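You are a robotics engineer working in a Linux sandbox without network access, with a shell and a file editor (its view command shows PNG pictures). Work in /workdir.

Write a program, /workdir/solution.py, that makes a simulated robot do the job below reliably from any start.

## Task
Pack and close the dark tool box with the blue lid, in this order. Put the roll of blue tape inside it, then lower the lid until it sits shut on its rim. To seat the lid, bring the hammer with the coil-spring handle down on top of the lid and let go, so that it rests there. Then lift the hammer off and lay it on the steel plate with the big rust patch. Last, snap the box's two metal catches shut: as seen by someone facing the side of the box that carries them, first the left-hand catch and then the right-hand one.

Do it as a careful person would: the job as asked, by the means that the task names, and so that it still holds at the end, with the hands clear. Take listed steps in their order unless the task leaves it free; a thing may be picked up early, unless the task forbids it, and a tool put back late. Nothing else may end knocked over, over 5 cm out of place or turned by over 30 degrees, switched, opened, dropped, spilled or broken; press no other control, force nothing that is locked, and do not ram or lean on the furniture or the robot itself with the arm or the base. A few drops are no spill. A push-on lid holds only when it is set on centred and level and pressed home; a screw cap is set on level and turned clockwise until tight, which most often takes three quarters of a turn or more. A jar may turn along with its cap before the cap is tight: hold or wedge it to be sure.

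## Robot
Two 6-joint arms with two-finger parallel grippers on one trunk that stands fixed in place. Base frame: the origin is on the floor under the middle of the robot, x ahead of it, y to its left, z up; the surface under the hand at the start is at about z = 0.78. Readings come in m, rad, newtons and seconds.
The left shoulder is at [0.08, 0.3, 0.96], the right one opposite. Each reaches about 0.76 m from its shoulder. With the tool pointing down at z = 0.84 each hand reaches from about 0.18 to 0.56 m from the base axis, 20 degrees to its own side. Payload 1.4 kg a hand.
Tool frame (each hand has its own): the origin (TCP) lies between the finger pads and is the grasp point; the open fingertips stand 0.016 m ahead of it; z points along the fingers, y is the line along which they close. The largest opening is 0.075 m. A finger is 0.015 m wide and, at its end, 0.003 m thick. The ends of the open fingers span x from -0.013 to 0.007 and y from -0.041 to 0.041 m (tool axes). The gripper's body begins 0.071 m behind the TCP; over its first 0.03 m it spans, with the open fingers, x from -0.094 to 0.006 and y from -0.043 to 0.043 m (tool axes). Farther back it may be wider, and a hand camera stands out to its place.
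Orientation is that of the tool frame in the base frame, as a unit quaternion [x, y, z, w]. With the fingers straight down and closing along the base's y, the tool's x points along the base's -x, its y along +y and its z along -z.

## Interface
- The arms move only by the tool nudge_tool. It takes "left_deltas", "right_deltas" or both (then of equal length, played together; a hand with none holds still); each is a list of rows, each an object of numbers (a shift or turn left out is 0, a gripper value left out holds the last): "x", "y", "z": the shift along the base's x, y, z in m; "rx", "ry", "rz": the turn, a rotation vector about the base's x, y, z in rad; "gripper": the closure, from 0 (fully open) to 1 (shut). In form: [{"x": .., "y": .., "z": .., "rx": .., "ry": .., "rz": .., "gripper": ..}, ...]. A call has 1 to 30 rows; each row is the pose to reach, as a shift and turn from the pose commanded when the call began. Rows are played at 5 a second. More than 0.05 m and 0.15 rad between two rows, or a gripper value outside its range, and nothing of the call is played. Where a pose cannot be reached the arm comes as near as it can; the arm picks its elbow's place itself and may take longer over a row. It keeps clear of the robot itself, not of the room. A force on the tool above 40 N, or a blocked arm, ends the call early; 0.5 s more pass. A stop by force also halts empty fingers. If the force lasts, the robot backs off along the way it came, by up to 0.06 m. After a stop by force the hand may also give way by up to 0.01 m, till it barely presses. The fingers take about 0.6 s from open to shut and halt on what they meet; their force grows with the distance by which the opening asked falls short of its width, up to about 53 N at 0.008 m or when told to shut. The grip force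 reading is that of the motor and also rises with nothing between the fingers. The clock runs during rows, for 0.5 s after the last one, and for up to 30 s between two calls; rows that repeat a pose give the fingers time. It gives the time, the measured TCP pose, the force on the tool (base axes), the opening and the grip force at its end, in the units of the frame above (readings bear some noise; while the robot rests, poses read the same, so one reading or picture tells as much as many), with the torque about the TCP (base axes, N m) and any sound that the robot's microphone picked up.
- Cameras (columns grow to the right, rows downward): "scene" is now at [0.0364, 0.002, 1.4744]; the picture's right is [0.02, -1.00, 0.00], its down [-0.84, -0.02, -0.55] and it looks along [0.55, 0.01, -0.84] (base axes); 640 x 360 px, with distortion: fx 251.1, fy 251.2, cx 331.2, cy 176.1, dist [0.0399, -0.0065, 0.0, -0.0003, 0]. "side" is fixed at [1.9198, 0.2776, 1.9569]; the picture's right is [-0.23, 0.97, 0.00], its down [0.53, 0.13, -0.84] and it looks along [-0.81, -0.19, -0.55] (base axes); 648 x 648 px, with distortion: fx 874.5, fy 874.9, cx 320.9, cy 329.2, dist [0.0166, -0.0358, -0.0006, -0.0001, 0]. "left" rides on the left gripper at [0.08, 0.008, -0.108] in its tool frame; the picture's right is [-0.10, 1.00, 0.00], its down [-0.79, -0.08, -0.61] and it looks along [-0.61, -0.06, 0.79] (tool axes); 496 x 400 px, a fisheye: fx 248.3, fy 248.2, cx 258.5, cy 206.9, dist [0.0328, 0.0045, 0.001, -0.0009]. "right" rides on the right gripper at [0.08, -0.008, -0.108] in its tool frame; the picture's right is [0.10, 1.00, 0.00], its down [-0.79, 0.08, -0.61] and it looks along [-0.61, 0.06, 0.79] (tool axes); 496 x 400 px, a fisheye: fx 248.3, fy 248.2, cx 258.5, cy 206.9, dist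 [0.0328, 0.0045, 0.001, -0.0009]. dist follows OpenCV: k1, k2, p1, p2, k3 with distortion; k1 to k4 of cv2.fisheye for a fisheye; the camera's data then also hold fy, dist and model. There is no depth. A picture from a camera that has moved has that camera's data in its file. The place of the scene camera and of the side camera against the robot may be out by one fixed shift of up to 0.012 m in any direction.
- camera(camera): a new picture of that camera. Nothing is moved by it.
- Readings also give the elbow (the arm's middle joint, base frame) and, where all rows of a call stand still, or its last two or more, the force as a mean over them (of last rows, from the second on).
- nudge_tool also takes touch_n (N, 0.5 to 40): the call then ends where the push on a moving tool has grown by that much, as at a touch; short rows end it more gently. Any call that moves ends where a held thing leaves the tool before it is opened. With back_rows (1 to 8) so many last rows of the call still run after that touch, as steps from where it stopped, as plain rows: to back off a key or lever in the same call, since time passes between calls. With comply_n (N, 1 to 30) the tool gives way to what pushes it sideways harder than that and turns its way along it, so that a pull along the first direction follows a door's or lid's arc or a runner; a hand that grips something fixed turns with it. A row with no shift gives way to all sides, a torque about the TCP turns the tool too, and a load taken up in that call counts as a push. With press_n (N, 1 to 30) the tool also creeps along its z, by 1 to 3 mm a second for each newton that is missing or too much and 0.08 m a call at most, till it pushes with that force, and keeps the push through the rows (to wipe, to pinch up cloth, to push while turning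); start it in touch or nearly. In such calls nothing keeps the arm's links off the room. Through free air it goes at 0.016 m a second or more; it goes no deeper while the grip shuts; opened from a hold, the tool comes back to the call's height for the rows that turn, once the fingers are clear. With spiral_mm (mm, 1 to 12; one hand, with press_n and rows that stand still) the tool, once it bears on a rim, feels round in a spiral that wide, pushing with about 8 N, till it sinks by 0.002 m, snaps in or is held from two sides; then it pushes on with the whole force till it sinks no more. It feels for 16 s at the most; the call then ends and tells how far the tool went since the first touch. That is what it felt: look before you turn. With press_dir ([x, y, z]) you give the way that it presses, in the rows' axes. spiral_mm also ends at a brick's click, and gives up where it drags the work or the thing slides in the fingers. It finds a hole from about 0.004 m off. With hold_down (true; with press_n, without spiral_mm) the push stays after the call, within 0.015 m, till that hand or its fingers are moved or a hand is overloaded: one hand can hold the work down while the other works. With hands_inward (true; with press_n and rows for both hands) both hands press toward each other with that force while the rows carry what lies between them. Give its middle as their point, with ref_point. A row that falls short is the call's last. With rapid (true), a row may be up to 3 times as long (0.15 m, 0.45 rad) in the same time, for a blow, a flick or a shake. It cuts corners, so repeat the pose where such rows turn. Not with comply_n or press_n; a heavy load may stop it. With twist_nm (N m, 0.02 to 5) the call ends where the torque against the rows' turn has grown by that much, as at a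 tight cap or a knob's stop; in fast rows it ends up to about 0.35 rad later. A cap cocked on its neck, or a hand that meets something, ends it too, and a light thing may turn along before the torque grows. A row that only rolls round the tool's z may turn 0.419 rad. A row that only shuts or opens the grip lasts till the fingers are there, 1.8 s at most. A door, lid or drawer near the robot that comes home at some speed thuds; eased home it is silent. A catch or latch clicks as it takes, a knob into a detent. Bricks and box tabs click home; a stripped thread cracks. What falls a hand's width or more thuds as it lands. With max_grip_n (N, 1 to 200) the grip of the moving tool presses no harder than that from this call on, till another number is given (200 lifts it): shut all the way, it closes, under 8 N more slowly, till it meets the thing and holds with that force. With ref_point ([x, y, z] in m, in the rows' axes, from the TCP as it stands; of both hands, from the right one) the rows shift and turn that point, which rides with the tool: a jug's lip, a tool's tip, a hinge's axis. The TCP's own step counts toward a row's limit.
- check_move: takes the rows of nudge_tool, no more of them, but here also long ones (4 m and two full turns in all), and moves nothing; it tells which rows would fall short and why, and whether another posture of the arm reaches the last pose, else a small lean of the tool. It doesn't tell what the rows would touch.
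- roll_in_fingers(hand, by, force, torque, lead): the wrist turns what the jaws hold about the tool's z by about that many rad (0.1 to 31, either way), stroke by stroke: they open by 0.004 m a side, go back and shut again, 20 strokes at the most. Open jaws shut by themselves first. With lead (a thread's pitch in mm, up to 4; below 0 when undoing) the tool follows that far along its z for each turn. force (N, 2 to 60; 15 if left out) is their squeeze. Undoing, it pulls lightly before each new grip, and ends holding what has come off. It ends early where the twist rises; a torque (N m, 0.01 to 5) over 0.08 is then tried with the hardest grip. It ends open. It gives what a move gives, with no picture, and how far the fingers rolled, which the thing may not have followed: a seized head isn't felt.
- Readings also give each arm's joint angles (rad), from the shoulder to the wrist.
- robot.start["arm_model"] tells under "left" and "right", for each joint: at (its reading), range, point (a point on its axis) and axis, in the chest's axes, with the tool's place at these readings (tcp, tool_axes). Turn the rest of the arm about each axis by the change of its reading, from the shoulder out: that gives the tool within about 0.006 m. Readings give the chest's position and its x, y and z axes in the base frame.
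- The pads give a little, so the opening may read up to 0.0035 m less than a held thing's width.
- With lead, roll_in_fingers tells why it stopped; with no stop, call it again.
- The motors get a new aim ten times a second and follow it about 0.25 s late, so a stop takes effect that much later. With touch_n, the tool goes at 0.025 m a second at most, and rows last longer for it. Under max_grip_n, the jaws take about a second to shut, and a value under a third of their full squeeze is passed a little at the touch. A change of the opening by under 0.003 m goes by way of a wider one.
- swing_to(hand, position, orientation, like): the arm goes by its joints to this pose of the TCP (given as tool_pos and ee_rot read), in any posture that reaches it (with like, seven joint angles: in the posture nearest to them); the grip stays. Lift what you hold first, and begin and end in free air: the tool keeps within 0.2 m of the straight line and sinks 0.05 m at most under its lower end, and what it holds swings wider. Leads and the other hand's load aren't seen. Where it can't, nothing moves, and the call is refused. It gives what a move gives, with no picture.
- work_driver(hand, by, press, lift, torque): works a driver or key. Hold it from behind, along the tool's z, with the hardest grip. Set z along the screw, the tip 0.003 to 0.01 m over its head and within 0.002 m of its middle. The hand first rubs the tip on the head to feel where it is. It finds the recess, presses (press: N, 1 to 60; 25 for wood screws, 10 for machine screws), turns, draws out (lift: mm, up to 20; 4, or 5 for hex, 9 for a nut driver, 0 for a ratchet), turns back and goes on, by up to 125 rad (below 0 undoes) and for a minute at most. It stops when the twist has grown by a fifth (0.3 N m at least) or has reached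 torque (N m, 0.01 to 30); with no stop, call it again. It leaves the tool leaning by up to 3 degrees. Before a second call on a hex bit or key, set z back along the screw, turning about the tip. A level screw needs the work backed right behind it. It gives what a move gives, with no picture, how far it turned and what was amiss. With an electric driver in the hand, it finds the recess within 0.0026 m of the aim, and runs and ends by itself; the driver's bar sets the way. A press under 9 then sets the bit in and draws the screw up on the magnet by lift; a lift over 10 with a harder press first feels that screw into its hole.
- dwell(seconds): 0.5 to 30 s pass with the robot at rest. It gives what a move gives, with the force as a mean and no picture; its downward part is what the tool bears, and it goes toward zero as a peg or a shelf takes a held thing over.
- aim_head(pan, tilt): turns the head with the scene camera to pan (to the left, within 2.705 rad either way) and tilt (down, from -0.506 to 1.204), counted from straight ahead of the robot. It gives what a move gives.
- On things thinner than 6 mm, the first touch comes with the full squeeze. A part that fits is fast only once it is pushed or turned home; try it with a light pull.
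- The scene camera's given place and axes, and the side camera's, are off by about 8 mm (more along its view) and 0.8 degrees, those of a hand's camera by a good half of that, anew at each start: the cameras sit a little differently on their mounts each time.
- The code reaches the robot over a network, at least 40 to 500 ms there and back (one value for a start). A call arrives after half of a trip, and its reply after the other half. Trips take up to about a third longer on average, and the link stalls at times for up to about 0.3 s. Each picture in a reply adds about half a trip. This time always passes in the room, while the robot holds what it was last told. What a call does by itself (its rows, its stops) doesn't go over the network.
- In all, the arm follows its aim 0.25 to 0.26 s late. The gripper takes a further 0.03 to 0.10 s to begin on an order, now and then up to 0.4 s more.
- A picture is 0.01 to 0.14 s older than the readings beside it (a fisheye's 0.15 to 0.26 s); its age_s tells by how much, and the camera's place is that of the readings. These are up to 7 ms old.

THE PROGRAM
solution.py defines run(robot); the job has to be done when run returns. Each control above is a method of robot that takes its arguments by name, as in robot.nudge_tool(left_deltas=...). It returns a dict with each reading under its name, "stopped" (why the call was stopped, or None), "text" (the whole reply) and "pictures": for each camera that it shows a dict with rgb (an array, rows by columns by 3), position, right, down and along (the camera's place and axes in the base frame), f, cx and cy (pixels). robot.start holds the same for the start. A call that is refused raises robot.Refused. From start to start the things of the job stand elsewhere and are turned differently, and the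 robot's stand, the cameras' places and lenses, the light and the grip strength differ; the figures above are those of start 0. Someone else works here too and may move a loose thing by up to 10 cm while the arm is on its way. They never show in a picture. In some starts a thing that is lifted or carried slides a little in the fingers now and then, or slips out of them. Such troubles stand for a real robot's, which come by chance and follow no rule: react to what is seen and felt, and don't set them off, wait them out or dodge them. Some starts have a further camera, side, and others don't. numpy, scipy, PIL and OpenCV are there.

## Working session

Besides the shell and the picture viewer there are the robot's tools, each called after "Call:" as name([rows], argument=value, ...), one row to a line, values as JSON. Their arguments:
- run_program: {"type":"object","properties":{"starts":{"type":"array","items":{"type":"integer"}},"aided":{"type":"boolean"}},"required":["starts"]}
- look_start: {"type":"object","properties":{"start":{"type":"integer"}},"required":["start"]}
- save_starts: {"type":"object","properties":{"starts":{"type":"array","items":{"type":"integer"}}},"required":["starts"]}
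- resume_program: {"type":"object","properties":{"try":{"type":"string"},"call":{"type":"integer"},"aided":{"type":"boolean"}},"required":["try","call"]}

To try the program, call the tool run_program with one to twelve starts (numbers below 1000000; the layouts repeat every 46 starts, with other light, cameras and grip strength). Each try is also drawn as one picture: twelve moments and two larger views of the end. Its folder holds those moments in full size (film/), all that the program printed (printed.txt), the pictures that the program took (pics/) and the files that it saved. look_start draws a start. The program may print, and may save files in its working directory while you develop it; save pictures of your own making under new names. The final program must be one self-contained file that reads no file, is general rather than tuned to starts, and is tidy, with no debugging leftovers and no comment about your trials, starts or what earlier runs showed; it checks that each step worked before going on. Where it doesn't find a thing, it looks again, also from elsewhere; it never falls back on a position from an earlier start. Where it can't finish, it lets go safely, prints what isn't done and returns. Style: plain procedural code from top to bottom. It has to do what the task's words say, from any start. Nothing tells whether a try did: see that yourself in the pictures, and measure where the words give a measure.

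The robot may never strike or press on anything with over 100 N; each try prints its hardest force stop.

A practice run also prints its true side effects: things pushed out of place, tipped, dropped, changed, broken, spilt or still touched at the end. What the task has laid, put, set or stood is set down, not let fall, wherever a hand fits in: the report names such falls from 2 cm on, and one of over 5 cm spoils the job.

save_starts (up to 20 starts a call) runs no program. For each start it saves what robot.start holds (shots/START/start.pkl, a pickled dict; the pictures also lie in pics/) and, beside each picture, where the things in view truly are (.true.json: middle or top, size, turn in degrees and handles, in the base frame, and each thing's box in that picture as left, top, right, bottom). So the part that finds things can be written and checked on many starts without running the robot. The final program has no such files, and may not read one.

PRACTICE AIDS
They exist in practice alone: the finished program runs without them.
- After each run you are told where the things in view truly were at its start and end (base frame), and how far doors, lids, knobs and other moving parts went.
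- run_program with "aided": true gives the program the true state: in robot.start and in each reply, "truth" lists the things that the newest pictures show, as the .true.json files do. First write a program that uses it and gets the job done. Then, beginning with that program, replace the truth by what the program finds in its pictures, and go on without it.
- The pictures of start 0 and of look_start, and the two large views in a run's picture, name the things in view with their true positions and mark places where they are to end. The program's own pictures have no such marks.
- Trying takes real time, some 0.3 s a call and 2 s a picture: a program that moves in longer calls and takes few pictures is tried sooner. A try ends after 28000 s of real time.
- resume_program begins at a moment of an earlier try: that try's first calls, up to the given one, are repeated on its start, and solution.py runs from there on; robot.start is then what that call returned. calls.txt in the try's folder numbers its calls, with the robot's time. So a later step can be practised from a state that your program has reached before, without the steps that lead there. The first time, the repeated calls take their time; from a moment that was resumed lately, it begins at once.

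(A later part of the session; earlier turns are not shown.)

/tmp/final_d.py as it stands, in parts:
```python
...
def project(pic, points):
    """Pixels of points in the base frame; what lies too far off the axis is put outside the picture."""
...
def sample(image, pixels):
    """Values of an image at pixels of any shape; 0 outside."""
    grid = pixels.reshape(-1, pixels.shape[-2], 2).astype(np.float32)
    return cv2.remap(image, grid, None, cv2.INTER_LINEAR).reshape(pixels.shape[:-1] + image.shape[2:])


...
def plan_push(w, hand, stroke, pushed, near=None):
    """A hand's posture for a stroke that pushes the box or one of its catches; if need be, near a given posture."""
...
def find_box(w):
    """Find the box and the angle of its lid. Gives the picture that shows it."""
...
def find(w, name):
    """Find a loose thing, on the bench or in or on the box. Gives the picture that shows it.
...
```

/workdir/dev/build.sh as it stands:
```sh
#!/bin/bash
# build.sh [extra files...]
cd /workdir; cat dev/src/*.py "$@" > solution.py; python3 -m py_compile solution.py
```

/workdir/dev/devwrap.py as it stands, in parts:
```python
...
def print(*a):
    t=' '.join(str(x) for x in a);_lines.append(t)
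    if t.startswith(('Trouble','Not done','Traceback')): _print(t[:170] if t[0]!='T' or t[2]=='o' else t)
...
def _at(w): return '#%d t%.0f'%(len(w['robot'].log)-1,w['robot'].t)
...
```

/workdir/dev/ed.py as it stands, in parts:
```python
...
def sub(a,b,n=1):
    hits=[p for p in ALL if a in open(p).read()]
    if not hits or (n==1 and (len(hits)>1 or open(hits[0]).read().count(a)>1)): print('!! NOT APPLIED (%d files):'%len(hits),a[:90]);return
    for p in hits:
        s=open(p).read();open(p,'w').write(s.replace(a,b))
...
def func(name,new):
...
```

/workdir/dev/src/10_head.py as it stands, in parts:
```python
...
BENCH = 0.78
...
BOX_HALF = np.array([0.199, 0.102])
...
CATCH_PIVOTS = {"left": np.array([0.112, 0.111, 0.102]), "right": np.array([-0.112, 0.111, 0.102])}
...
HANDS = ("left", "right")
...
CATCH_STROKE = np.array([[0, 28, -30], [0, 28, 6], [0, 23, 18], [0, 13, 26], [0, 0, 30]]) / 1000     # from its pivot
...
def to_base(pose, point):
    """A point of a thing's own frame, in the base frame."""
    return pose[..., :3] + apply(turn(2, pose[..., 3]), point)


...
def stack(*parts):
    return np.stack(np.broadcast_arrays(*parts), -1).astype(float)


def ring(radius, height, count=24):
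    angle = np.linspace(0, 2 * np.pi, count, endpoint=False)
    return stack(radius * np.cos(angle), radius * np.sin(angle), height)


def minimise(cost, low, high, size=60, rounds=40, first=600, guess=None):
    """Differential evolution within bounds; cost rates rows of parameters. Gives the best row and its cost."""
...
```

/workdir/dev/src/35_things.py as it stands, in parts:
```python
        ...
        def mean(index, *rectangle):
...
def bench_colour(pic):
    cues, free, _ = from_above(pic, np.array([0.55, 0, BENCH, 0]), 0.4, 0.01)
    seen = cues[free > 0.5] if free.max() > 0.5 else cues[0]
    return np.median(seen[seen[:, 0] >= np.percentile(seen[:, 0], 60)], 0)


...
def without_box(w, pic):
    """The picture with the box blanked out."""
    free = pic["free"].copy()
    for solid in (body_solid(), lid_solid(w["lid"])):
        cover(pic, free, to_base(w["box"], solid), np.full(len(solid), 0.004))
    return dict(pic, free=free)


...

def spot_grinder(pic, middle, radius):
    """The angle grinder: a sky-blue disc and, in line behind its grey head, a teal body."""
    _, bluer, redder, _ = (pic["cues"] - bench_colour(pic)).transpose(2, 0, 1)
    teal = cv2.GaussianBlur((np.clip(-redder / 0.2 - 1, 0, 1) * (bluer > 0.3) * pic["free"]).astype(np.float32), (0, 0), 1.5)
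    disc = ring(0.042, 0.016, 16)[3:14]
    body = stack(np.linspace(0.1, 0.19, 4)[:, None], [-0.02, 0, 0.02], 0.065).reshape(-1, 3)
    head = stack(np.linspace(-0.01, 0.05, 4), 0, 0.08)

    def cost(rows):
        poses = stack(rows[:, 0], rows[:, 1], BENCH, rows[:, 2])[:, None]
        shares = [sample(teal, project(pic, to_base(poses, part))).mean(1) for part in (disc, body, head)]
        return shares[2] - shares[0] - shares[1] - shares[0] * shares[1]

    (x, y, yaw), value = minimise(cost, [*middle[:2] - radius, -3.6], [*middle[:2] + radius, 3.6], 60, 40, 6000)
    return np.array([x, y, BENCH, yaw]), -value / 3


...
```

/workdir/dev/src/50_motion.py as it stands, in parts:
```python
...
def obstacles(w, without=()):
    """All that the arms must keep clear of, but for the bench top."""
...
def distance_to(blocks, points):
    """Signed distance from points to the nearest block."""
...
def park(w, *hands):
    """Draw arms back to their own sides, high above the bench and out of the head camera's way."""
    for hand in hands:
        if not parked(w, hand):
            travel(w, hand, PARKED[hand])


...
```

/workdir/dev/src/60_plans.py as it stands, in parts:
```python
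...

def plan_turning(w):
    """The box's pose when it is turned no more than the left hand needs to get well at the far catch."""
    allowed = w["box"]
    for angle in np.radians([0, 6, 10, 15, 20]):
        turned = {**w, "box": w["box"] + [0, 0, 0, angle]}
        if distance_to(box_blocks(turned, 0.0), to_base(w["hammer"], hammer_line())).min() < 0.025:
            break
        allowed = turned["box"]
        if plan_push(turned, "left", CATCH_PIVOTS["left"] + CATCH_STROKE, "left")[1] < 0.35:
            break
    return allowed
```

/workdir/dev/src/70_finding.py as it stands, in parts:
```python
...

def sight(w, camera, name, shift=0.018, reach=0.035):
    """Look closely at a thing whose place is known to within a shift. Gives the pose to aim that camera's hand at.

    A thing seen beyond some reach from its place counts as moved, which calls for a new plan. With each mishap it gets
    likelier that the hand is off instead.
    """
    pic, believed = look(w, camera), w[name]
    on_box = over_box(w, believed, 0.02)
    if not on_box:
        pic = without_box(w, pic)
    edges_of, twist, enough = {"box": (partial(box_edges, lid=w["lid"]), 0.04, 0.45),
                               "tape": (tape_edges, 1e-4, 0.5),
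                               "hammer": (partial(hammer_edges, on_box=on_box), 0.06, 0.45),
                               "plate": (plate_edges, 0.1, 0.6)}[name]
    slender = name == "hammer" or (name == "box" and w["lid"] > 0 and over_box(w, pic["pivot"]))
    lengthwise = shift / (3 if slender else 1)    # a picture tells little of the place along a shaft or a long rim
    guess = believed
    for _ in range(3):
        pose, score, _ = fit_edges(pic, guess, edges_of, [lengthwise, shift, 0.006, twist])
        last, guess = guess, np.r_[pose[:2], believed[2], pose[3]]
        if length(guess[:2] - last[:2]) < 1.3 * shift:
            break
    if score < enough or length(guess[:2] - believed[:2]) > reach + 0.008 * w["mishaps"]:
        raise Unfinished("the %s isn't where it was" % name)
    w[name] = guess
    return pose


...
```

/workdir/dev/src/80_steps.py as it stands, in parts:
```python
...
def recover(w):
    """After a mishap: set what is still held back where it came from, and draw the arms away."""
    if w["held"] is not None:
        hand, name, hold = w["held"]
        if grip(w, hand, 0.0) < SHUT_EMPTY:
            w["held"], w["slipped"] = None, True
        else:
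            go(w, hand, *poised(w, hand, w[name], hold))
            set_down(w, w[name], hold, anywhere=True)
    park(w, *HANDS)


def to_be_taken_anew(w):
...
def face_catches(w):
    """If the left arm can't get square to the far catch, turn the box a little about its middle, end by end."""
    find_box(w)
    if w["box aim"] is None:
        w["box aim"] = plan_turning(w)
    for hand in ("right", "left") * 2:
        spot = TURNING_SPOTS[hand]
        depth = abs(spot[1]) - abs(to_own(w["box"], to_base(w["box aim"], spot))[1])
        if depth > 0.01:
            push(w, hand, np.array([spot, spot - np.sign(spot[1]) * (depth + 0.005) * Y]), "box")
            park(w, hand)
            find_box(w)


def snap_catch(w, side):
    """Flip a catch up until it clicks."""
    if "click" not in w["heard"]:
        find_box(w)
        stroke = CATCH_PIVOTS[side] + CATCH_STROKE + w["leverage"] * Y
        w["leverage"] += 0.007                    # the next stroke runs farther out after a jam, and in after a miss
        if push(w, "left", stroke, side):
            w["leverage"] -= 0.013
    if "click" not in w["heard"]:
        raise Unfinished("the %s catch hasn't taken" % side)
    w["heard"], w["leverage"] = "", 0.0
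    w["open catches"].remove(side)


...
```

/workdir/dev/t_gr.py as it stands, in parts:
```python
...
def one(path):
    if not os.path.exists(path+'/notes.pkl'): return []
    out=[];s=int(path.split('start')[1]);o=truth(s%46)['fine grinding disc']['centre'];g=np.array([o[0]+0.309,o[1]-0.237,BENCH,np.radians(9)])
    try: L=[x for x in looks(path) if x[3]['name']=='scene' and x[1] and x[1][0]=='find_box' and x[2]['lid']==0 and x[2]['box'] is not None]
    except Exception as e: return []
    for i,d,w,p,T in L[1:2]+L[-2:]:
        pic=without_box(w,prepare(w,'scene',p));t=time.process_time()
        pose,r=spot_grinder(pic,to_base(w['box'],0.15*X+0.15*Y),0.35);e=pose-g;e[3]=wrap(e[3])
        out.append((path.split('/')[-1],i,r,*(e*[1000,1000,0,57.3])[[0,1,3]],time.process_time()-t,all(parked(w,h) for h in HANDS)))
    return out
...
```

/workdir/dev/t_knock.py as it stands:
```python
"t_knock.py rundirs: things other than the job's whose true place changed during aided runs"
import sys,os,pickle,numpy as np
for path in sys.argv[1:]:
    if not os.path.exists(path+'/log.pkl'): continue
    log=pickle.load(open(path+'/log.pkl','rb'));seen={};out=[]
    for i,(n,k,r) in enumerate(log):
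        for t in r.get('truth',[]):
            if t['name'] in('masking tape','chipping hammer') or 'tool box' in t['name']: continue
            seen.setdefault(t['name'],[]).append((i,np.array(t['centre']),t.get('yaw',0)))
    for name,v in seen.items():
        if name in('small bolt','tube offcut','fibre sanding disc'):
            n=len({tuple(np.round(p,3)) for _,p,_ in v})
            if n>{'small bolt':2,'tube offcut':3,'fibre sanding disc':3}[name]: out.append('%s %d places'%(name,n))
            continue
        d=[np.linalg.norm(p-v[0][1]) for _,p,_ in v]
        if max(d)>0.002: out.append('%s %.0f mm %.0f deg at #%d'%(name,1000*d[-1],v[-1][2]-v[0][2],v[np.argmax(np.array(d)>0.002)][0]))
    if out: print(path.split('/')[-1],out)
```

```bash
cd /workdir; python3 - <<'EOF'
exec(open('/workdir/dev/ed.py').read())
func('spot_grinder','''
def spot_grinder(pic, middle, radius):
    """The angle grinder: a sky-blue disc and, in line behind its grey head, a teal body."""
    _, bluer, redder, _ = (pic["cues"] - bench_colour(pic)).astype(np.float32).transpose(2, 0, 1)
    teal = cv2.GaussianBlur(np.clip(-redder / 0.2 - 1, 0, 1) * (bluer > 0.3) * pic["free"], (0, 0), 1.5)
    parts = (ring(0.042, 0.021, 16)[3:14], stack(np.linspace(0.1, 0.19, 4)[:, None], [-0.02, 0, 0.02], 0.07),
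             stack(np.linspace(-0.01, 0.05, 4), 0, 0.085))

    def cost(rows):
        poses = stack(rows[:, 0], rows[:, 1], BENCH, rows[:, 2])[:, None]
        disc, body, head = (sample(teal, project(pic, to_base(poses, part.reshape(-1, 3)))).mean(1) for part in parts)
        return (head - disc - body - disc * body) / 3

    (x, y, yaw), value = minimise(cost, [*middle[:2] - radius, -3.6], [*middle[:2] + radius, 3.6], 60, 40, 6000)
    return np.array([x, y, BENCH, yaw]), -value
''')
sub('''def sight(w, camera, name, shift=0.018, reach=0.035):''','''def note_grinder(w, pic):
    """The angle grinder is the one tall thing that may lie close by the box. Where it shows, it is kept clear of."""
    pose, rating = spot_grinder(without_box(w, pic), to_base(w["box"], CATCH_PIVOTS["left"]), 0.4)
    if rating > 0.45:
        w["grinder"] = pose


def sight(w, camera, name, shift=0.018, reach=0.035):''')
sub('''    park(w, *HANDS)
    find_box(w)
    return find(w, "hammer")''','''    park(w, *HANDS)
    note_grinder(w, find_box(w))
    return find(w, "hammer")''')
sub('''    if "click" not in w["heard"]:
        find_box(w)
        stroke =''','''    if "click" not in w["heard"]:
        note_grinder(w, find_box(w))
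        stroke =''')
func('plan_turning','''
def plan_turning(w):
    """The box's pose when it is turned no more than the left hand needs to get well at the far catch."""
    base = stack(np.linspace(-1, 1, 21)[:, None] * BOX_HALF[0], np.linspace(-1, 1, 11) * BOX_HALF[1], 0.02)
    others, stroke, options = obstacles(w, ["box", "tape"]), CATCH_PIVOTS["left"] + CATCH_STROKE, []
    for angle in np.radians([0, 6, 10, 15, 20]):
        pose = w["box"] + [0, 0, 0, angle]
        if options and (options[-1][0] < 0.35 or distance_to(others, to_base(pose, base)).min() < 0.015):
            break
        options.append((plan_push({**w, "box": pose}, "left", stroke, "left")[1], pose))
    return min(options, key=lambda option: option[0])[1]
''')
EOF
sed -i 's/pose,r=spot_grinder(pic,to_base(w\[.box.\],0.15\*X+0.15\*Y),0.35);e=pose-g;/pose,r=spot_grinder(pic,to_base(w["box"],CATCH_PIVOTS["left"]),0.4);e=pose-g;tb=true_of(T,"box");e[:2]-=(fit_box(prepare(w,"scene",p),w["box"],0.0)[0]-tb)[:2] if tb is not None else 0;/' dev/t_gr.py
OMP_NUM_THREADS=1 OPENBLAS_NUM_THREADS=1 python3 dev/t_gr.py runs/01[6-9]_* runs/02[0-9]_*; awk 'length>120' dev/src/*.py; grep -n '"grinder"' dev/src/*.py
```

```text
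147 good 113 rating pct [0.2  0.32 0.54 0.72 0.79] err mean [ 2.56 -0.09 -1.36] sd [5.37 2.95 1.23] max [11.71  6.76  4.38] time 0.6588705603537414
016_start31 145 [  0.59  13.71 -58.32  17.59   0.61   0.  ]
026_start95 65 [ 0.53  9.61  2.34 -1.56  0.55  1.  ]
026_start95 151 [ 0.53 10.44  4.56 -1.79  0.62  1.  ]
dev/src/50_motion.py:47:    if w["grinder"] is not None:
dev/src/50_motion.py:48:        blocks += grinder_blocks(w["grinder"])
dev/src/70_finding.py:58:        w["grinder"] = pose
dev/src/80_steps.py:264:         "box": None, "box aim": None, "tape": None, "hammer": None, "plate": None, "grinder": None,
```

```bash
cd /workdir; cat >> dev/devwrap.py <<'EOF'
_ng=note_grinder
def note_grinder(w,pic):
    _ng(w,pic);print('  ',_at(w),'grinder',w['grinder'])
_pt=plan_turning
def plan_turning(w):
    r=_pt(w);print('  ',_at(w),'turning %.0f'%np.degrees(r[3]-w['box'][3]));return r
EOF
dev/build.sh dev/devwrap.py
```

```text
(no output)
```

Call:
run_program(starts=[793761,31,213,186,1,26], aided=true)

```text
start 793761: the program ran to its end; ended at 408 s after 188 calls; force stops 0; side effects: none; picture: runs/031_start793761/film.png
truly, at the start (base frame, m): masking tape middle [0.263, 0.054, 0.792], turned -75.0 degrees; tool box middle [0.62, -0.008, 0.841], turned 169.0 degrees; tool box lid middle [0.585, -0.179, 0.998], turned to 105.0 degrees (shut 0.0, open 105.0); chipping hammer middle [0.536, 0.226, 0.794], turned -180.0 degrees; rusty base plate middle [0.487, -0.291, 0.784], turned -33.0 degrees; left tool box catch middle [0.755, 0.097, 0.879], turned to 90.0 degrees (shut 0.0, open 90.0); right tool box catch middle [0.536, 0.141, 0.879], turned to 90.0 degrees (shut 0.0, open 90.0); fine grinding disc middle [0.448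, 0.47, 0.789], turned 120.0 degrees; small bolt middle [0.364, 0.55, 0.784], turned 90.0 degrees; small bolt middle [0.324, 0.55, 0.784], turned 90.0 degrees; tube offcut middle [0.46, -0.57, 0.792], turned 110.0 degrees; tube offcut middle [0.545, -0.55, 0.792], turned -170.0 degrees; wire brush middle [0.6, 0.5, 0.8], turned 90.0 degrees; fibre sanding disc middle [0.468, 0.631, 0.782], turned 120.0 degrees; tube offcut middle [0.5, -0.635, 0.792], turned 150.0 degrees; fibre sanding disc middle [0.459, 0.641, 0.784], turned 160.0 degrees
truly, at the end (base frame, m): masking tape middle [0.612, -0.002, 0.796], turned 25.0 degrees; tool box middle [0.619, -0.001, 0.841], turned -174.0 degrees; tool box lid middle [0.619, 0.0, 0.947], turned to -0.0 degrees (shut 0.0, open 105.0); chipping hammer middle [0.513, -0.303, 0.8], turned 146.0 degrees; rusty base plate middle [0.487, -0.291, 0.784], turned -33.0 degrees; left tool box catch middle [0.719, 0.123, 0.901], turned to 0.0 degrees (shut 0.0, open 90.0); right tool box catch middle [0.496, 0.1, 0.901], turned to 0.0 degrees (shut 0.0, open 90.0); socket switch middle [0.224, 0.695, 0.834], turned to 10.0 degrees (shut -10.0, open 10.0); small bolt middle [0.324, 0.55, 0.784], turned 90.0 degrees; small bolt middle [0.364, 0.55, 0.784], turned 90.0 degrees; fine grinding disc middle [0.448, 0.47, 0.789], turned 120.0 degrees; tube offcut middle [0.46, -0.57, 0.792], turned 110.0 degrees; fibre sanding disc middle [0.459, 0.641, 0.784], turned 160.0 degrees; fibre sanding disc middle [0.468, 0.631, 0.782], turned 120.0 degrees; vice jaw middle [0.148, -0.81, 0.85], slid to -0.0 (shut 0.0, open 0.08); tube offcut middle [0.5, -0.635, 0.792], turned 150.0 degrees
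truly, parts that move: tool box lid turns from 0 (shut) to 105 (open) degrees: 105 at the start, -0 to 105 on the way, -0 at the end; left tool box catch turns from 0 (shut) to 90 (open) degrees: 90 at the start, -0 to 90 on the way, 0 at the end; right tool box catch turns from 0 (shut) to 90 (open) degrees: 90 at the start, -0 to 90 on the way, 0 at the end; socket switch turns from -10 (shut) to 10 (open) degrees: 10 at the start, 10 to 10 on the way, 10 at the end; vice jaw slides from 0 (shut) to 80 (open) mm: -0 at the start, -0 to -0 on the way, -0 at the end; spindle lock button slides from 0 (shut) to 4 (open) mm: -0 at the start, -0 to -0 on the way, -0 at the end; vice screw bar turns from 0 (shut) to 200 (open) degrees: -0 at the start, -0 to -0 on the way, -0 at the end; grinder switch slides from 0 (shut) to 10 (open) mm: -0 at the start, -0 to -0 on the way, -0 at the end

start 31: the program ran to its end; ended at 411 s after 189 calls; force stops 0; side effects: none; picture: runs/031_start31/film.png
truly, at the start (base frame, m): masking tape middle [0.263, 0.054, 0.792], turned -75.0 degrees; tool box middle [0.62, -0.008, 0.841], turned 169.0 degrees; tool box lid middle [0.585, -0.179, 0.998], turned to 105.0 degrees (shut 0.0, open 105.0); chipping hammer middle [0.536, 0.226, 0.794], turned -180.0 degrees; rusty base plate middle [0.487, -0.291, 0.784], turned -33.0 degrees; left tool box catch middle [0.755, 0.097, 0.879], turned to 90.0 degrees (shut 0.0, open 90.0); right tool box catch middle [0.536, 0.141, 0.879], turned to 90.0 degrees (shut 0.0, open 90.0); fine grinding disc middle [0.448, 0.47, 0.789], turned 120.0 degrees; small bolt middle [0.364, 0.55, 0.784], turned 90.0 degrees; small bolt middle [0.324, 0.55, 0.784], turned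 90.0 degrees; tube offcut middle [0.46, -0.57, 0.792], turned 110.0 degrees; tube offcut middle [0.545, -0.55, 0.792], turned -170.0 degrees; wire brush middle [0.6, 0.5, 0.8], turned 90.0 degrees; fibre sanding disc middle [0.468, 0.631, 0.782], turned 120.0 degrees; fibre sanding disc middle [0.459, 0.641, 0.784], turned 160.0 degrees; flat file middle [0.68, 0.508, 0.789], turned 90.0 degrees
truly, at the end (base frame, m): masking tape middle [0.61, -0.017, 0.796], turned 28.0 degrees; tool box middle [0.614, -0.013, 0.841], turned 176.0 degrees; tool box lid middle [0.614, -0.011, 0.947], turned to -0.0 degrees (shut 0.0, open 105.0); chipping hammer middle [0.504, -0.313, 0.8], turned 136.0 degrees; rusty base plate middle [0.487, -0.291, 0.784], turned -33.0 degrees; left tool box catch middle [0.733, 0.094, 0.901], turned to 0.0 degrees (shut 0.0, open 90.0); right tool box catch middle [0.51, 0.107, 0.901], turned to 0.1 degrees (shut 0.0, open 90.0); socket switch middle [0.224, 0.695, 0.834], turned to 10.0 degrees (shut -10.0, open 10.0); small bolt middle [0.324, 0.55, 0.784], turned 90.0 degrees; small bolt middle [0.364, 0.55, 0.784], turned 90.0 degrees; fine grinding disc middle [0.448, 0.47, 0.789], turned 120.0 degrees; tube offcut middle [0.46, -0.57, 0.792], turned 110.0 degrees; fibre sanding disc middle [0.459, 0.641, 0.784], turned 160.0 degrees; fibre sanding disc middle [0.468, 0.631, 0.782], turned 120.0 degrees; vice jaw middle [0.148, -0.81, 0.85], slid to -0.0 (shut 0.0, open 0.08); tube offcut middle [0.5, -0.635, 0.792], turned 150.0 degrees
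truly, parts that move: tool box lid turns from 0 (shut) to 105 (open) degrees: 105 at the start, -0 to 105 on the way, -0 at the end; left tool box catch turns from 0 (shut) to 90 (open) degrees: 90 at the start, -0 to 90 on the way, 0 at the end; right tool box catch turns from 0 (shut) to 90 (open) degrees: 90 at the start, 0.1 to 90 on the way, 0.1 at the end; socket switch turns from -10 (shut) to 10 (open) degrees: 10 at the start, 10 to 10 on the way, 10 at the end; vice jaw slides from 0 (shut) to 80 (open) mm: -0 at the start, -0 to -0 on the way, -0 at the end; vice screw bar turns from 0 (shut) to 200 (open) degrees: -0 at the start, -0 to -0 on the way, -0 at the end; spindle lock button slides from 0 (shut) to 4 (open) mm: -0 at the start, -0 to -0 on the way, -0 at the end; grinder switch slides from 0 (shut) to 10 (open) mm: -0 at the start, -0 to -0 on the way, -0 at the end

start 213: the program ran to its end; ended at 499 s after 219 calls; force stops 0; side effects: none; picture: runs/031_start213/film.png
truly, at the start (base frame, m): masking tape middle [0.308, 0.072, 0.792], turned -47.0 degrees; tool box middle [0.654, 0.052, 0.841], turned 160.0 degrees; tool box lid middle [0.593, -0.112, 0.998], turned to 105.0 degrees (shut 0.0, open 105.0); chipping hammer middle [0.455, 0.354, 0.794], turned -20.0 degrees; rusty base plate middle [0.453, -0.232, 0.784], turned -103.0 degrees; left tool box catch middle [0.804, 0.134, 0.879], turned to 90.0 degrees (shut 0.0, open 90.0); right tool box catch middle [0.594, 0.212, 0.879], turned to 90.0 degrees (shut 0.0, open 90.0); tube offcut middle [0.51, -0.47, 0.792], turned 110.0 degrees; tube offcut middle [0.595, -0.45, 0.792], turned -170.0 degrees; tube offcut middle [0.55, -0.535, 0.792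], turned 150.0 degrees; fine grinding disc middle [0.498, 0.57, 0.789], turned 120.0 degrees; small bolt middle [0.374, 0.65, 0.784], turned 90.0 degrees; small bolt middle [0.414, 0.65, 0.784], turned 90.0 degrees; offcut tin middle [0.55, -0.67, 0.835], turned 90.0 degrees; coarse grinding disc middle [0.807, 0.333, 0.797], turned -171.0 degrees; wire brush middle [0.65, 0.6, 0.8], turned 90.0 degrees
truly, at the end (base frame, m): masking tape middle [0.656, 0.049, 0.796], turned -17.0 degrees; tool box middle [0.662, 0.047, 0.841], turned 175.0 degrees; tool box lid middle [0.662, 0.049, 0.947], turned to -0.0 degrees (shut 0.0, open 105.0); chipping hammer middle [0.457, -0.226, 0.8], turned -121.0 degrees; rusty base plate middle [0.453, -0.232, 0.784], turned -103.0 degrees; left tool box catch middle [0.783, 0.152, 0.901], turned to 0.0 degrees (shut 0.0, open 90.0); right tool box catch middle [0.559, 0.17, 0.901], turned to 0.0 degrees (shut 0.0, open 90.0); vice jaw middle [0.198, -0.71, 0.85], slid to -0.0 (shut 0.0, open 0.08); vice screw bar middle [0.123, -0.71, 0.826], turned to -0.0 degrees (shut 0.0, open 200.0); small bolt middle [0.374, 0.65, 0.784], turned 90.0 degrees; small bolt middle [0.414, 0.65, 0.784], turned 90.0 degrees; tube offcut middle [0.51, -0.47, 0.792], turned 110.0 degrees; fine grinding disc middle [0.498, 0.57, 0.789], turned 120.0 degrees; tube offcut middle [0.55, -0.535, 0.792], turned 150.0 degrees; offcut tin middle [0.55, -0.67, 0.835], turned 90.0 degrees; fibre sanding disc middle [0.509, 0.741, 0.784], turned 160.0 degrees
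truly, parts that move: tool box lid turns from 0 (shut) to 105 (open) degrees: 105 at the start, -0 to 105 on the way, -0 at the end; left tool box catch turns from 0 (shut) to 90 (open) degrees: 90 at the start, 0 to 90 on the way, 0 at the end; right tool box catch turns from 0 (shut) to 90 (open) degrees: 90 at the start, -0 to 90 on the way, 0 at the end; socket switch turns from -10 (shut) to 10 (open) degrees: 10 at the start, 10 to 10 on the way, 10 at the end; vice jaw slides from 0 (shut) to 80 (open) mm: -0 at the start, -0 to -0 on the way, -0 at the end; vice screw bar turns from 0 (shut) to 200 (open) degrees: -0 at the start, -0 to -0 on the way, -0 at the end; spindle lock button slides from 0 (shut) to 4 (open) mm: -0 at the start, -0 to -0 on the way, -0 at the end; grinder switch slides from 0 (shut) to 10 (open) mm: -0 at the start, -0 to -0 on the way, -0 at the end

start 186: the program ran to its end; ended at 556 s after 217 calls; force stops 0; side effects: none; picture: runs/031_start186/film.png
truly, at the start (base frame, m): masking tape middle [0.344, 0.015, 0.792], turned -102.0 degrees; tool box middle [0.643, -0.091, 0.841], turned 168.0 degrees; tool box lid middle [0.605, -0.261, 0.998], turned to 105.0 degrees (shut 0.0, open 105.0); chipping hammer middle [0.457, 0.253, 0.794], turned -19.0 degrees; rusty base plate middle [0.513, -0.391, 0.784], turned -152.0 degrees; left tool box catch middle [0.78, 0.011, 0.879], turned to 90.0 degrees (shut 0.0, open 90.0); right tool box catch middle [0.562, 0.06, 0.879], turned to 90.0 degrees (shut 0.0, open 90.0); fine grinding disc middle [0.498, 0.47, 0.789], turned 120.0 degrees; small bolt middle [0.414, 0.55, 0.784], turned 90.0 degrees; small bolt middle [0.374, 0.55, 0.784],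 turned 90.0 degrees; tube offcut middle [0.51, -0.57, 0.792], turned 110.0 degrees; wire brush middle [0.65, 0.5, 0.8], turned 90.0 degrees; fibre sanding disc middle [0.518, 0.631, 0.782], turned 120.0 degrees; fibre sanding disc middle [0.509, 0.641, 0.784], turned 160.0 degrees; tube offcut middle [0.595, -0.55, 0.792], turned -170.0 degrees; flat file middle [0.73, 0.508, 0.789], turned 90.0 degrees
truly, at the end (base frame, m): masking tape middle [0.654, -0.098, 0.796], turned -167.0 degrees; tool box middle [0.645, -0.096, 0.841], turned -178.0 degrees; tool box lid middle [0.645, -0.094, 0.947], turned to -0.0 degrees (shut 0.0, open 105.0); chipping hammer middle [0.542, -0.373, 0.8], turned -149.0 degrees; rusty base plate middle [0.513, -0.391, 0.784], turned -152.0 degrees; left tool box catch middle [0.753, 0.022, 0.901], turned to 0.0 degrees (shut 0.0, open 90.0); right tool box catch middle [0.529, 0.014, 0.901], turned to 0.0 degrees (shut 0.0, open 90.0); socket switch middle [0.274, 0.695, 0.834], turned to 10.0 degrees (shut -10.0, open 10.0); small bolt middle [0.374, 0.55, 0.784], turned 90.0 degrees; small bolt middle [0.414, 0.55, 0.784], turned 90.0 degrees; vice jaw middle [0.198, -0.81, 0.85], slid to -0.0 (shut 0.0, open 0.08); vice screw bar middle [0.123, -0.81, 0.826], turned to -0.0 degrees (shut 0.0, open 200.0); fine grinding disc middle [0.498, 0.47, 0.789], turned 120.0 degrees; tube offcut middle [0.51, -0.57, 0.792], turned 110.0 degrees; fibre sanding disc middle [0.509, 0.641, 0.784], turned 160.0 degrees; fibre sanding disc middle [0.518, 0.631, 0.782], turned 120.0 degrees
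truly, parts that move: tool box lid turns from 0 (shut) to 105 (open) degrees: 105 at the start, -0 to 105 on the way, -0 at the end; left tool box catch turns from 0 (shut) to 90 (open) degrees: 90 at the start, -0 to 90 on the way, 0 at the end; right tool box catch turns from 0 (shut) to 90 (open) degrees: 90 at the start, -0 to 90 on the way, 0 at the end; socket switch turns from -10 (shut) to 10 (open) degrees: 10 at the start, 10 to 10 on the way, 10 at the end; vice jaw slides from 0 (shut) to 80 (open) mm: -0 at the start, -0 to -0 on the way, -0 at the end; vice screw bar turns from 0 (shut) to 200 (open) degrees: -0 at the start, -0 to -0 on the way, -0 at the end; spindle lock button slides from 0 (shut) to 4 (open) mm: -0 at the start, -0 to -0 on the way, -0 at the end; grinder switch slides from 0 (shut) to 10 (open) mm: -0 at the start, -0 to -0 on the way, -0 at the end

start 1: the program ran to its end; ended at 346 s after 148 calls; force stops 0; side effects: none; picture: runs/031_start1/film.png
truly, at the start (base frame, m): masking tape middle [0.263, 0.162, 0.792], turned 90.0 degrees; tool box middle [0.568, -0.046, 0.841], turned -177.0 degrees; tool box lid middle [0.576, -0.22, 0.998], turned to 105.0 degrees (shut 0.0, open 105.0); chipping hammer middle [0.42, 0.288, 0.794], turned -180.0 degrees; rusty base plate middle [0.47, -0.34, 0.784], turned 139.0 degrees; left tool box catch middle [0.674, 0.088, 0.879], turned to 90.0 degrees (shut 0.0, open 90.0); right tool box catch middle [0.451, 0.079, 0.879], turned to 90.0 degrees (shut 0.0, open 90.0); fine grinding disc middle [0.448, 0.47, 0.789], turned 120.0 degrees; small bolt middle [0.364, 0.55, 0.784], turned 90.0 degrees; small bolt middle [0.324, 0.55, 0.784], turned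 90.0 degrees; wire brush middle [0.6, 0.5, 0.8], turned 90.0 degrees; tube offcut middle [0.46, -0.57, 0.792], turned 110.0 degrees; fibre sanding disc middle [0.468, 0.631, 0.782], turned 120.0 degrees; tube offcut middle [0.545, -0.55, 0.792], turned -170.0 degrees; fibre sanding disc middle [0.459, 0.641, 0.784], turned 160.0 degrees; flat file middle [0.68, 0.508, 0.789], turned 90.0 degrees
truly, at the end (base frame, m): masking tape middle [0.564, -0.029, 0.796], turned 5.0 degrees; tool box middle [0.569, -0.045, 0.841], turned -177.0 degrees; tool box lid middle [0.569, -0.043, 0.947], turned to -0.0 degrees (shut 0.0, open 105.0); chipping hammer middle [0.486, -0.347, 0.8], turned 140.0 degrees; rusty base plate middle [0.47, -0.34, 0.784], turned 139.0 degrees; left tool box catch middle [0.675, 0.074, 0.901], turned to 0.0 degrees (shut 0.0, open 90.0); right tool box catch middle [0.452, 0.063, 0.901], turned to 0.0 degrees (shut 0.0, open 90.0); socket switch middle [0.224, 0.695, 0.834], turned to 10.0 degrees (shut -10.0, open 10.0); small bolt middle [0.324, 0.55, 0.784], turned 90.0 degrees; small bolt middle [0.364, 0.55, 0.784], turned 90.0 degrees; fine grinding disc middle [0.448, 0.47, 0.789], turned 120.0 degrees; tube offcut middle [0.46, -0.57, 0.792], turned 110.0 degrees; vice jaw middle [0.148, -0.81, 0.85], slid to -0.0 (shut 0.0, open 0.08); fibre sanding disc middle [0.459, 0.641, 0.784], turned 160.0 degrees; fibre sanding disc middle [0.468, 0.631, 0.782], turned 120.0 degrees; vice screw bar middle [0.073, -0.81, 0.826], turned to -0.0 degrees (shut 0.0, open 200.0)
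truly, parts that move: tool box lid turns from 0 (shut) to 105 (open) degrees: 105 at the start, -0 to 105 on the way, -0 at the end; left tool box catch turns from 0 (shut) to 90 (open) degrees: 90 at the start, 0 to 90 on the way, 0 at the end; right tool box catch turns from 0 (shut) to 90 (open) degrees: 90 at the start, -0 to 90 on the way, 0 at the end; socket switch turns from -10 (shut) to 10 (open) degrees: 10 at the start, 10 to 10 on the way, 10 at the end; vice jaw slides from 0 (shut) to 80 (open) mm: -0 at the start, -0 to -0 on the way, -0 at the end; vice screw bar turns from 0 (shut) to 200 (open) degrees: -0 at the start, -0 to -0 on the way, -0 at the end; spindle lock button slides from 0 (shut) to 4 (open) mm: -0 at the start, -0 to -0 on the way, -0 at the end; grinder switch slides from 0 (shut) to 10 (open) mm: -0 at the start, -0 to -0 on the way, -0 at the end

start 26: the program ran to its end; ended at 445 s after 176 calls; force stops 0; side effects: none; picture: runs/031_start26/film.png
truly, at the start (base frame, m): masking tape middle [0.256, 0.143, 0.792], turned -124.0 degrees; tool box middle [0.572, -0.07, 0.841], turned 180.0 degrees; tool box lid middle [0.572, -0.245, 0.998], turned to 105.0 degrees (shut 0.0, open 105.0); chipping hammer middle [0.493, 0.255, 0.794], turned 4.0 degrees; rusty base plate middle [0.376, -0.282, 0.784], turned 178.0 degrees; left tool box catch middle [0.684, 0.06, 0.879], turned to 90.0 degrees (shut 0.0, open 90.0); right tool box catch middle [0.46, 0.06, 0.879], turned to 90.0 degrees (shut 0.0, open 90.0); tube offcut middle [0.46, -0.57, 0.792], turned 110.0 degrees; fine grinding disc middle [0.448, 0.47, 0.789], turned 120.0 degrees; tube offcut middle [0.545, -0.55, 0.792], turned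 -170.0 degrees; small bolt middle [0.364, 0.55, 0.784], turned 90.0 degrees; tube offcut middle [0.5, -0.635, 0.792], turned 150.0 degrees; small bolt middle [0.324, 0.55, 0.784], turned 90.0 degrees; wire brush middle [0.6, 0.5, 0.8], turned 90.0 degrees; fibre sanding disc middle [0.468, 0.631, 0.782], turned 120.0 degrees; fibre sanding disc middle [0.459, 0.641, 0.784], turned 160.0 degrees
truly, at the end (base frame, m): masking tape middle [0.576, -0.051, 0.796], turned 167.0 degrees; tool box middle [0.573, -0.07, 0.841], turned -180.0 degrees; tool box lid middle [0.573, -0.068, 0.947], turned to -0.0 degrees (shut 0.0, open 105.0); chipping hammer middle [0.405, -0.288, 0.801], turned 160.0 degrees; rusty base plate middle [0.376, -0.282, 0.784], turned 178.0 degrees; left tool box catch middle [0.684, 0.045, 0.901], turned to 0.0 degrees (shut 0.0, open 90.0); right tool box catch middle [0.46, 0.044, 0.901], turned to 0.0 degrees (shut 0.0, open 90.0); socket switch middle [0.224, 0.695, 0.834], turned to 10.0 degrees (shut -10.0, open 10.0); small bolt middle [0.324, 0.55, 0.784], turned 90.0 degrees; small bolt middle [0.364, 0.55, 0.784], turned 90.0 degrees; grinder plug middle [0.225, 0.78, 0.842], turned 90.0 degrees; fine grinding disc middle [0.448, 0.47, 0.789], turned 120.0 degrees; vice jaw middle [0.148, -0.81, 0.85], slid to -0.0 (shut 0.0, open 0.08); tube offcut middle [0.46, -0.57, 0.792], turned 110.0 degrees; fibre sanding disc middle [0.459, 0.641, 0.784], turned 160.0 degrees; fibre sanding disc middle [0.468, 0.631, 0.782], turned 120.0 degrees
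truly, parts that move: tool box lid turns from 0 (shut) to 105 (open) degrees: 105 at the start, -0 to 105 on the way, -0 at the end; left tool box catch turns from 0 (shut) to 90 (open) degrees: 90 at the start, -0 to 90 on the way, 0 at the end; right tool box catch turns from 0 (shut) to 90 (open) degrees: 90 at the start, -0 to 90 on the way, 0 at the end; socket switch turns from -10 (shut) to 10 (open) degrees: 10 at the start, 10 to 10 on the way, 10 at the end; vice jaw slides from 0 (shut) to 80 (open) mm: -0 at the start, -0 to -0 on the way, -0 at the end; spindle lock button slides from 0 (shut) to 4 (open) mm: -0 at the start, -0 to -0 on the way, -0 at the end; grinder switch slides from 0 (shut) to 10 (open) mm: -0 at the start, -0 to -0 on the way, -0 at the end; vice screw bar turns from 0 (shut) to 200 (open) degrees: -0 at the start, -0 to -0 on the way, -0 at the end
```

```bash
cd /workdir; echo knocks:; python3 dev/t_knock.py runs/031_*; echo near:; python3 dev/t_near.py runs/031_*; for d in runs/031_*; do echo $d; sed -n '/Done: lay/,$p' $d/dev.txt | grep -E "turning|plan_push|push calls|Trouble" | awk '{$1=$1};1' | cut -c1-70 | tail -n 9 | grep -v "^plan_push.*xx" | tr '\n' ';' | cut -c1-520; echo; done
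```

```text
knocks:
near:
031_start1 | L1 | grinder 33 #124/149 l25
031_start186 | L2 | grinder 21 #189/218 l25
031_start213 | L29 | grinder 31 #191/220 l25
031_start26 | L26 | grinder 24 #148/177 l25
031_start31 | L31 | grinder 22 #160/190 l6
031_start793761 | L31 | grinder 23 #163/189 l25 | file 33 #155/189 l25
runs/031_start1
plan_push 1s 0.15 [-0. -1.034 0.345 1.561];#112 t261 turning 0;plan_push 0s 0.15 [ 0. -1.095 0.349 1.214];plan_push 1s 0.15 [ 0. -1.083 0.35 1.214];#130 t311 push calls 17 heard click end False stroke y 0.139;plan_push 1s 0.09 [-0. -1.4 0.35 -1.571];plan_push 1s 0.10 [-0. -1.399 0.35 -1.571];#147 t342 push calls 16 heard click end False stroke y 0.139;

runs/031_start186
plan_push 0s 0.12 [-0. -1.203 0.348 1.213];plan_push 0s 0.10 [ 0. -1.241 0.35 1.214];#177 t470 push calls 15 heard end True stroke y 0.104;plan_push 1s 0.24 [-0. -0.987 0.252 1.278];plan_push 1s 0.22 [ 0. -1.014 0.227 1.288];#198 t517 push calls 18 heard click end False stroke y 0.139;plan_push 0s 0.09 [ 0. -1.379 0.35 -1.571];plan_push 1s 0.09 [ 0. -1.38 0.35 -1.571];#216 t551 push calls 17 heard click end False stroke y 0.139;

runs/031_start213
plan_push 1s 0.18 [ 0. -0.971 0.35 -1.571];plan_push 0s 0.17 [-0. -0.962 0.35 -1.571];#179 t428 push calls 18 heard end True stroke y 0.104;plan_push 1s 0.61 [ 0. -0.701 0.26 0.66 ];plan_push 1s 1.18 [-0.012 -0.591 0.332 0.595];#201 t466 push calls 19 heard click end False stroke y 0.139;plan_push 1s 0.12 [ 0. -1.158 0.35 -1.571];plan_push 1s 0.12 [ 0. -1.147 0.35 -1.571];#218 t495 push calls 16 heard click end False stroke y 0.139;

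runs/031_start26
plan_push 1s 0.16 [ 0. -1.045 0.349 1.214];#138 t352 turning 0;plan_push 1s 0.16 [ 0. -1.038 0.344 1.218];plan_push 0s 0.16 [ 0. -1.05 0.35 1.214];#157 t406 push calls 18 heard click end False stroke y 0.139;plan_push 1s 0.09 [ 0. -1.398 0.35 -1.571];plan_push 1s 0.09 [ 0. -1.398 0.35 -1.571];#175 t441 push calls 17 heard click end False stroke y 0.139;

runs/031_start31
plan_push 0s 0.15 [-0. -1.04 0.346 1.208];plan_push 0s 0.16 [-0. -1.006 0.334 1.22 ];#148 t337 push calls 15 heard end True stroke y 0.104;plan_push 1s 0.37 [ 0. -0.625 0.35 -0.871];plan_push 1s 0.48 [ 0. -0.523 0.35 -0.721];#172 t380 push calls 21 heard click end False stroke y 0.139;plan_push 1s 0.09 [ 0. -1.353 0.35 -1.571];plan_push 1s 0.11 [ 0. -1.342 0.35 -1.571];#188 t407 push calls 15 heard click end False stroke y 0.139;

runs/031_start793761
plan_push 0s 0.15 [-0. -1.076 0.331 1.203];plan_push 0s 0.13 [ 0. -1.09 0.35 1.214];#148 t333 push calls 16 heard end True stroke y 0.104;plan_push 1s 0.15 [-0. -1.146 0.31 1.228];plan_push 1s 0.16 [-0. -1.061 0.338 1.218];#170 t374 push calls 19 heard click end False stroke y 0.139;plan_push 1s 0.09 [-0. -1.397 0.35 -1.571];plan_push 1s 0.09 [-0. -1.396 0.35 -1.571];#187 t404 push calls 16 heard click end False stroke y 0.139;
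```

```bash
cd /workdir; dev/build.sh; cp solution.py /tmp/final_e.py; diff /tmp/final_d.py solution.py; awk 'length>120' solution.py; python3 -c "
print([s%46 for s in [623133, 412523, 631639, 630860, 606283, 9521, 703269, 446181, 165644, 674026, 74248, 809155]])
import random,os;random.seed(11)
used={int(d.split('start')[1]) for d in os.listdir('runs') if 'start' in d}
print([46*random.randrange(100,21000)+l for l in (31,29,2,14,37,13,34,43,32,1,26,31)])"
```

```text
672a673,688
> def spot_grinder(pic, middle, radius):
>     """The angle grinder: a sky-blue disc and, in line behind its grey head, a teal body."""
>     _, bluer, redder, _ = (pic["cues"] - bench_colour(pic)).astype(np.float32).transpose(2, 0, 1)
>     teal = cv2.GaussianBlur(np.clip(-redder / 0.2 - 1, 0, 1) * (bluer > 0.3) * pic["free"], (0, 0), 1.5)
>     parts = (ring(0.042, 0.021, 16)[3:14], stack(np.linspace(0.1, 0.19, 4)[:, None], [-0.02, 0, 0.02], 0.07),
>              stack(np.linspace(-0.01, 0.05, 4), 0, 0.085))
> 
>     def cost(rows):
>         poses = stack(rows[:, 0], rows[:, 1], BENCH, rows[:, 2])[:, None]
>         disc, body, head = (sample(teal, project(pic, to_base(poses, part.reshape(-1, 3)))).mean(1) for part in parts)
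>         return (head - disc - body - disc * body) / 3
> 
>     (x, y, yaw), value = minimise(cost, [*middle[:2] - radius, -3.6], [*middle[:2] + radius, 3.6], 60, 40, 6000)
>     return np.array([x, y, BENCH, yaw]), -value
> 
> 
717a734,739
> def grinder_blocks(pose):
>     """Disc, head and body of the angle grinder, which lies on the bench with its own x leading away from its disc."""
>     return [block(pose, [0, 0, 0.016], [0.05, 0.05, 0.016]), block(pose, [0.035, 0, 0.047], [0.055, 0.038, 0.047]),
>             block(pose, [0.17, 0, 0.036], [0.1, 0.036, 0.036])]
> 
> 
728a751,752
>     if w["grinder"] is not None:
>         blocks += grinder_blocks(w["grinder"])
1141c1165,1166
<     allowed = w["box"]
---
>     base = stack(np.linspace(-1, 1, 21)[:, None] * BOX_HALF[0], np.linspace(-1, 1, 11) * BOX_HALF[1], 0.02)
>     others, stroke, options = obstacles(w, ["box", "tape"]), CATCH_PIVOTS["left"] + CATCH_STROKE, []
1143,1147c1168,1169
<         turned = {**w, "box": w["box"] + [0, 0, 0, angle]}
<         if distance_to(box_blocks(turned, 0.0), to_base(w["hammer"], hammer_line())).min() < 0.025:
<             break
<         allowed = turned["box"]
<         if plan_push(turned, "left", CATCH_PIVOTS["left"] + CATCH_STROKE, "left")[1] < 0.35:
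---
>         pose = w["box"] + [0, 0, 0, angle]
>         if options and (options[-1][0] < 0.35 or distance_to(others, to_base(pose, base)).min() < 0.015):
1149c1171,1172
<     return allowed
---
>         options.append((plan_push({**w, "box": pose}, "left", stroke, "left")[1], pose))
>     return min(options, key=lambda option: option[0])[1]
1202a1226,1232
> def note_grinder(w, pic):
>     """The angle grinder is the one tall thing that may lie close by the box. Where it shows, it is kept clear of."""
>     pose, rating = spot_grinder(without_box(w, pic), to_base(w["box"], CATCH_PIVOTS["left"]), 0.4)
>     if rating > 0.45:
>         w["grinder"] = pose
> 
> 
1418c1448
<     find_box(w)
---
>     note_grinder(w, find_box(w))
1518c1548
<         find_box(w)
---
>         note_grinder(w, find_box(w))
1542,1543c1572,1573
<          "box": None, "box aim": None, "tape": None, "hammer": None, "plate": None, "bench": np.zeros((0, 3)),
<          "lid": LID_OPEN, "open catches": ["left", "right"], "leverage": 0.0}
---
>          "box": None, "box aim": None, "tape": None, "hammer": None, "plate": None, "grinder": None,
>          "bench": np.zeros((0, 3)), "lid": LID_OPEN, "open catches": ["left", "right"], "leverage": 0.0}
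[17, 41, 13, 16, 3, 45, 21, 27, 44, 34, 4, 15]
[686489, 848361, 706470, 685644, 770077, 889975, 290846, 282943, 776236, 721695, 954020, 930059]
```

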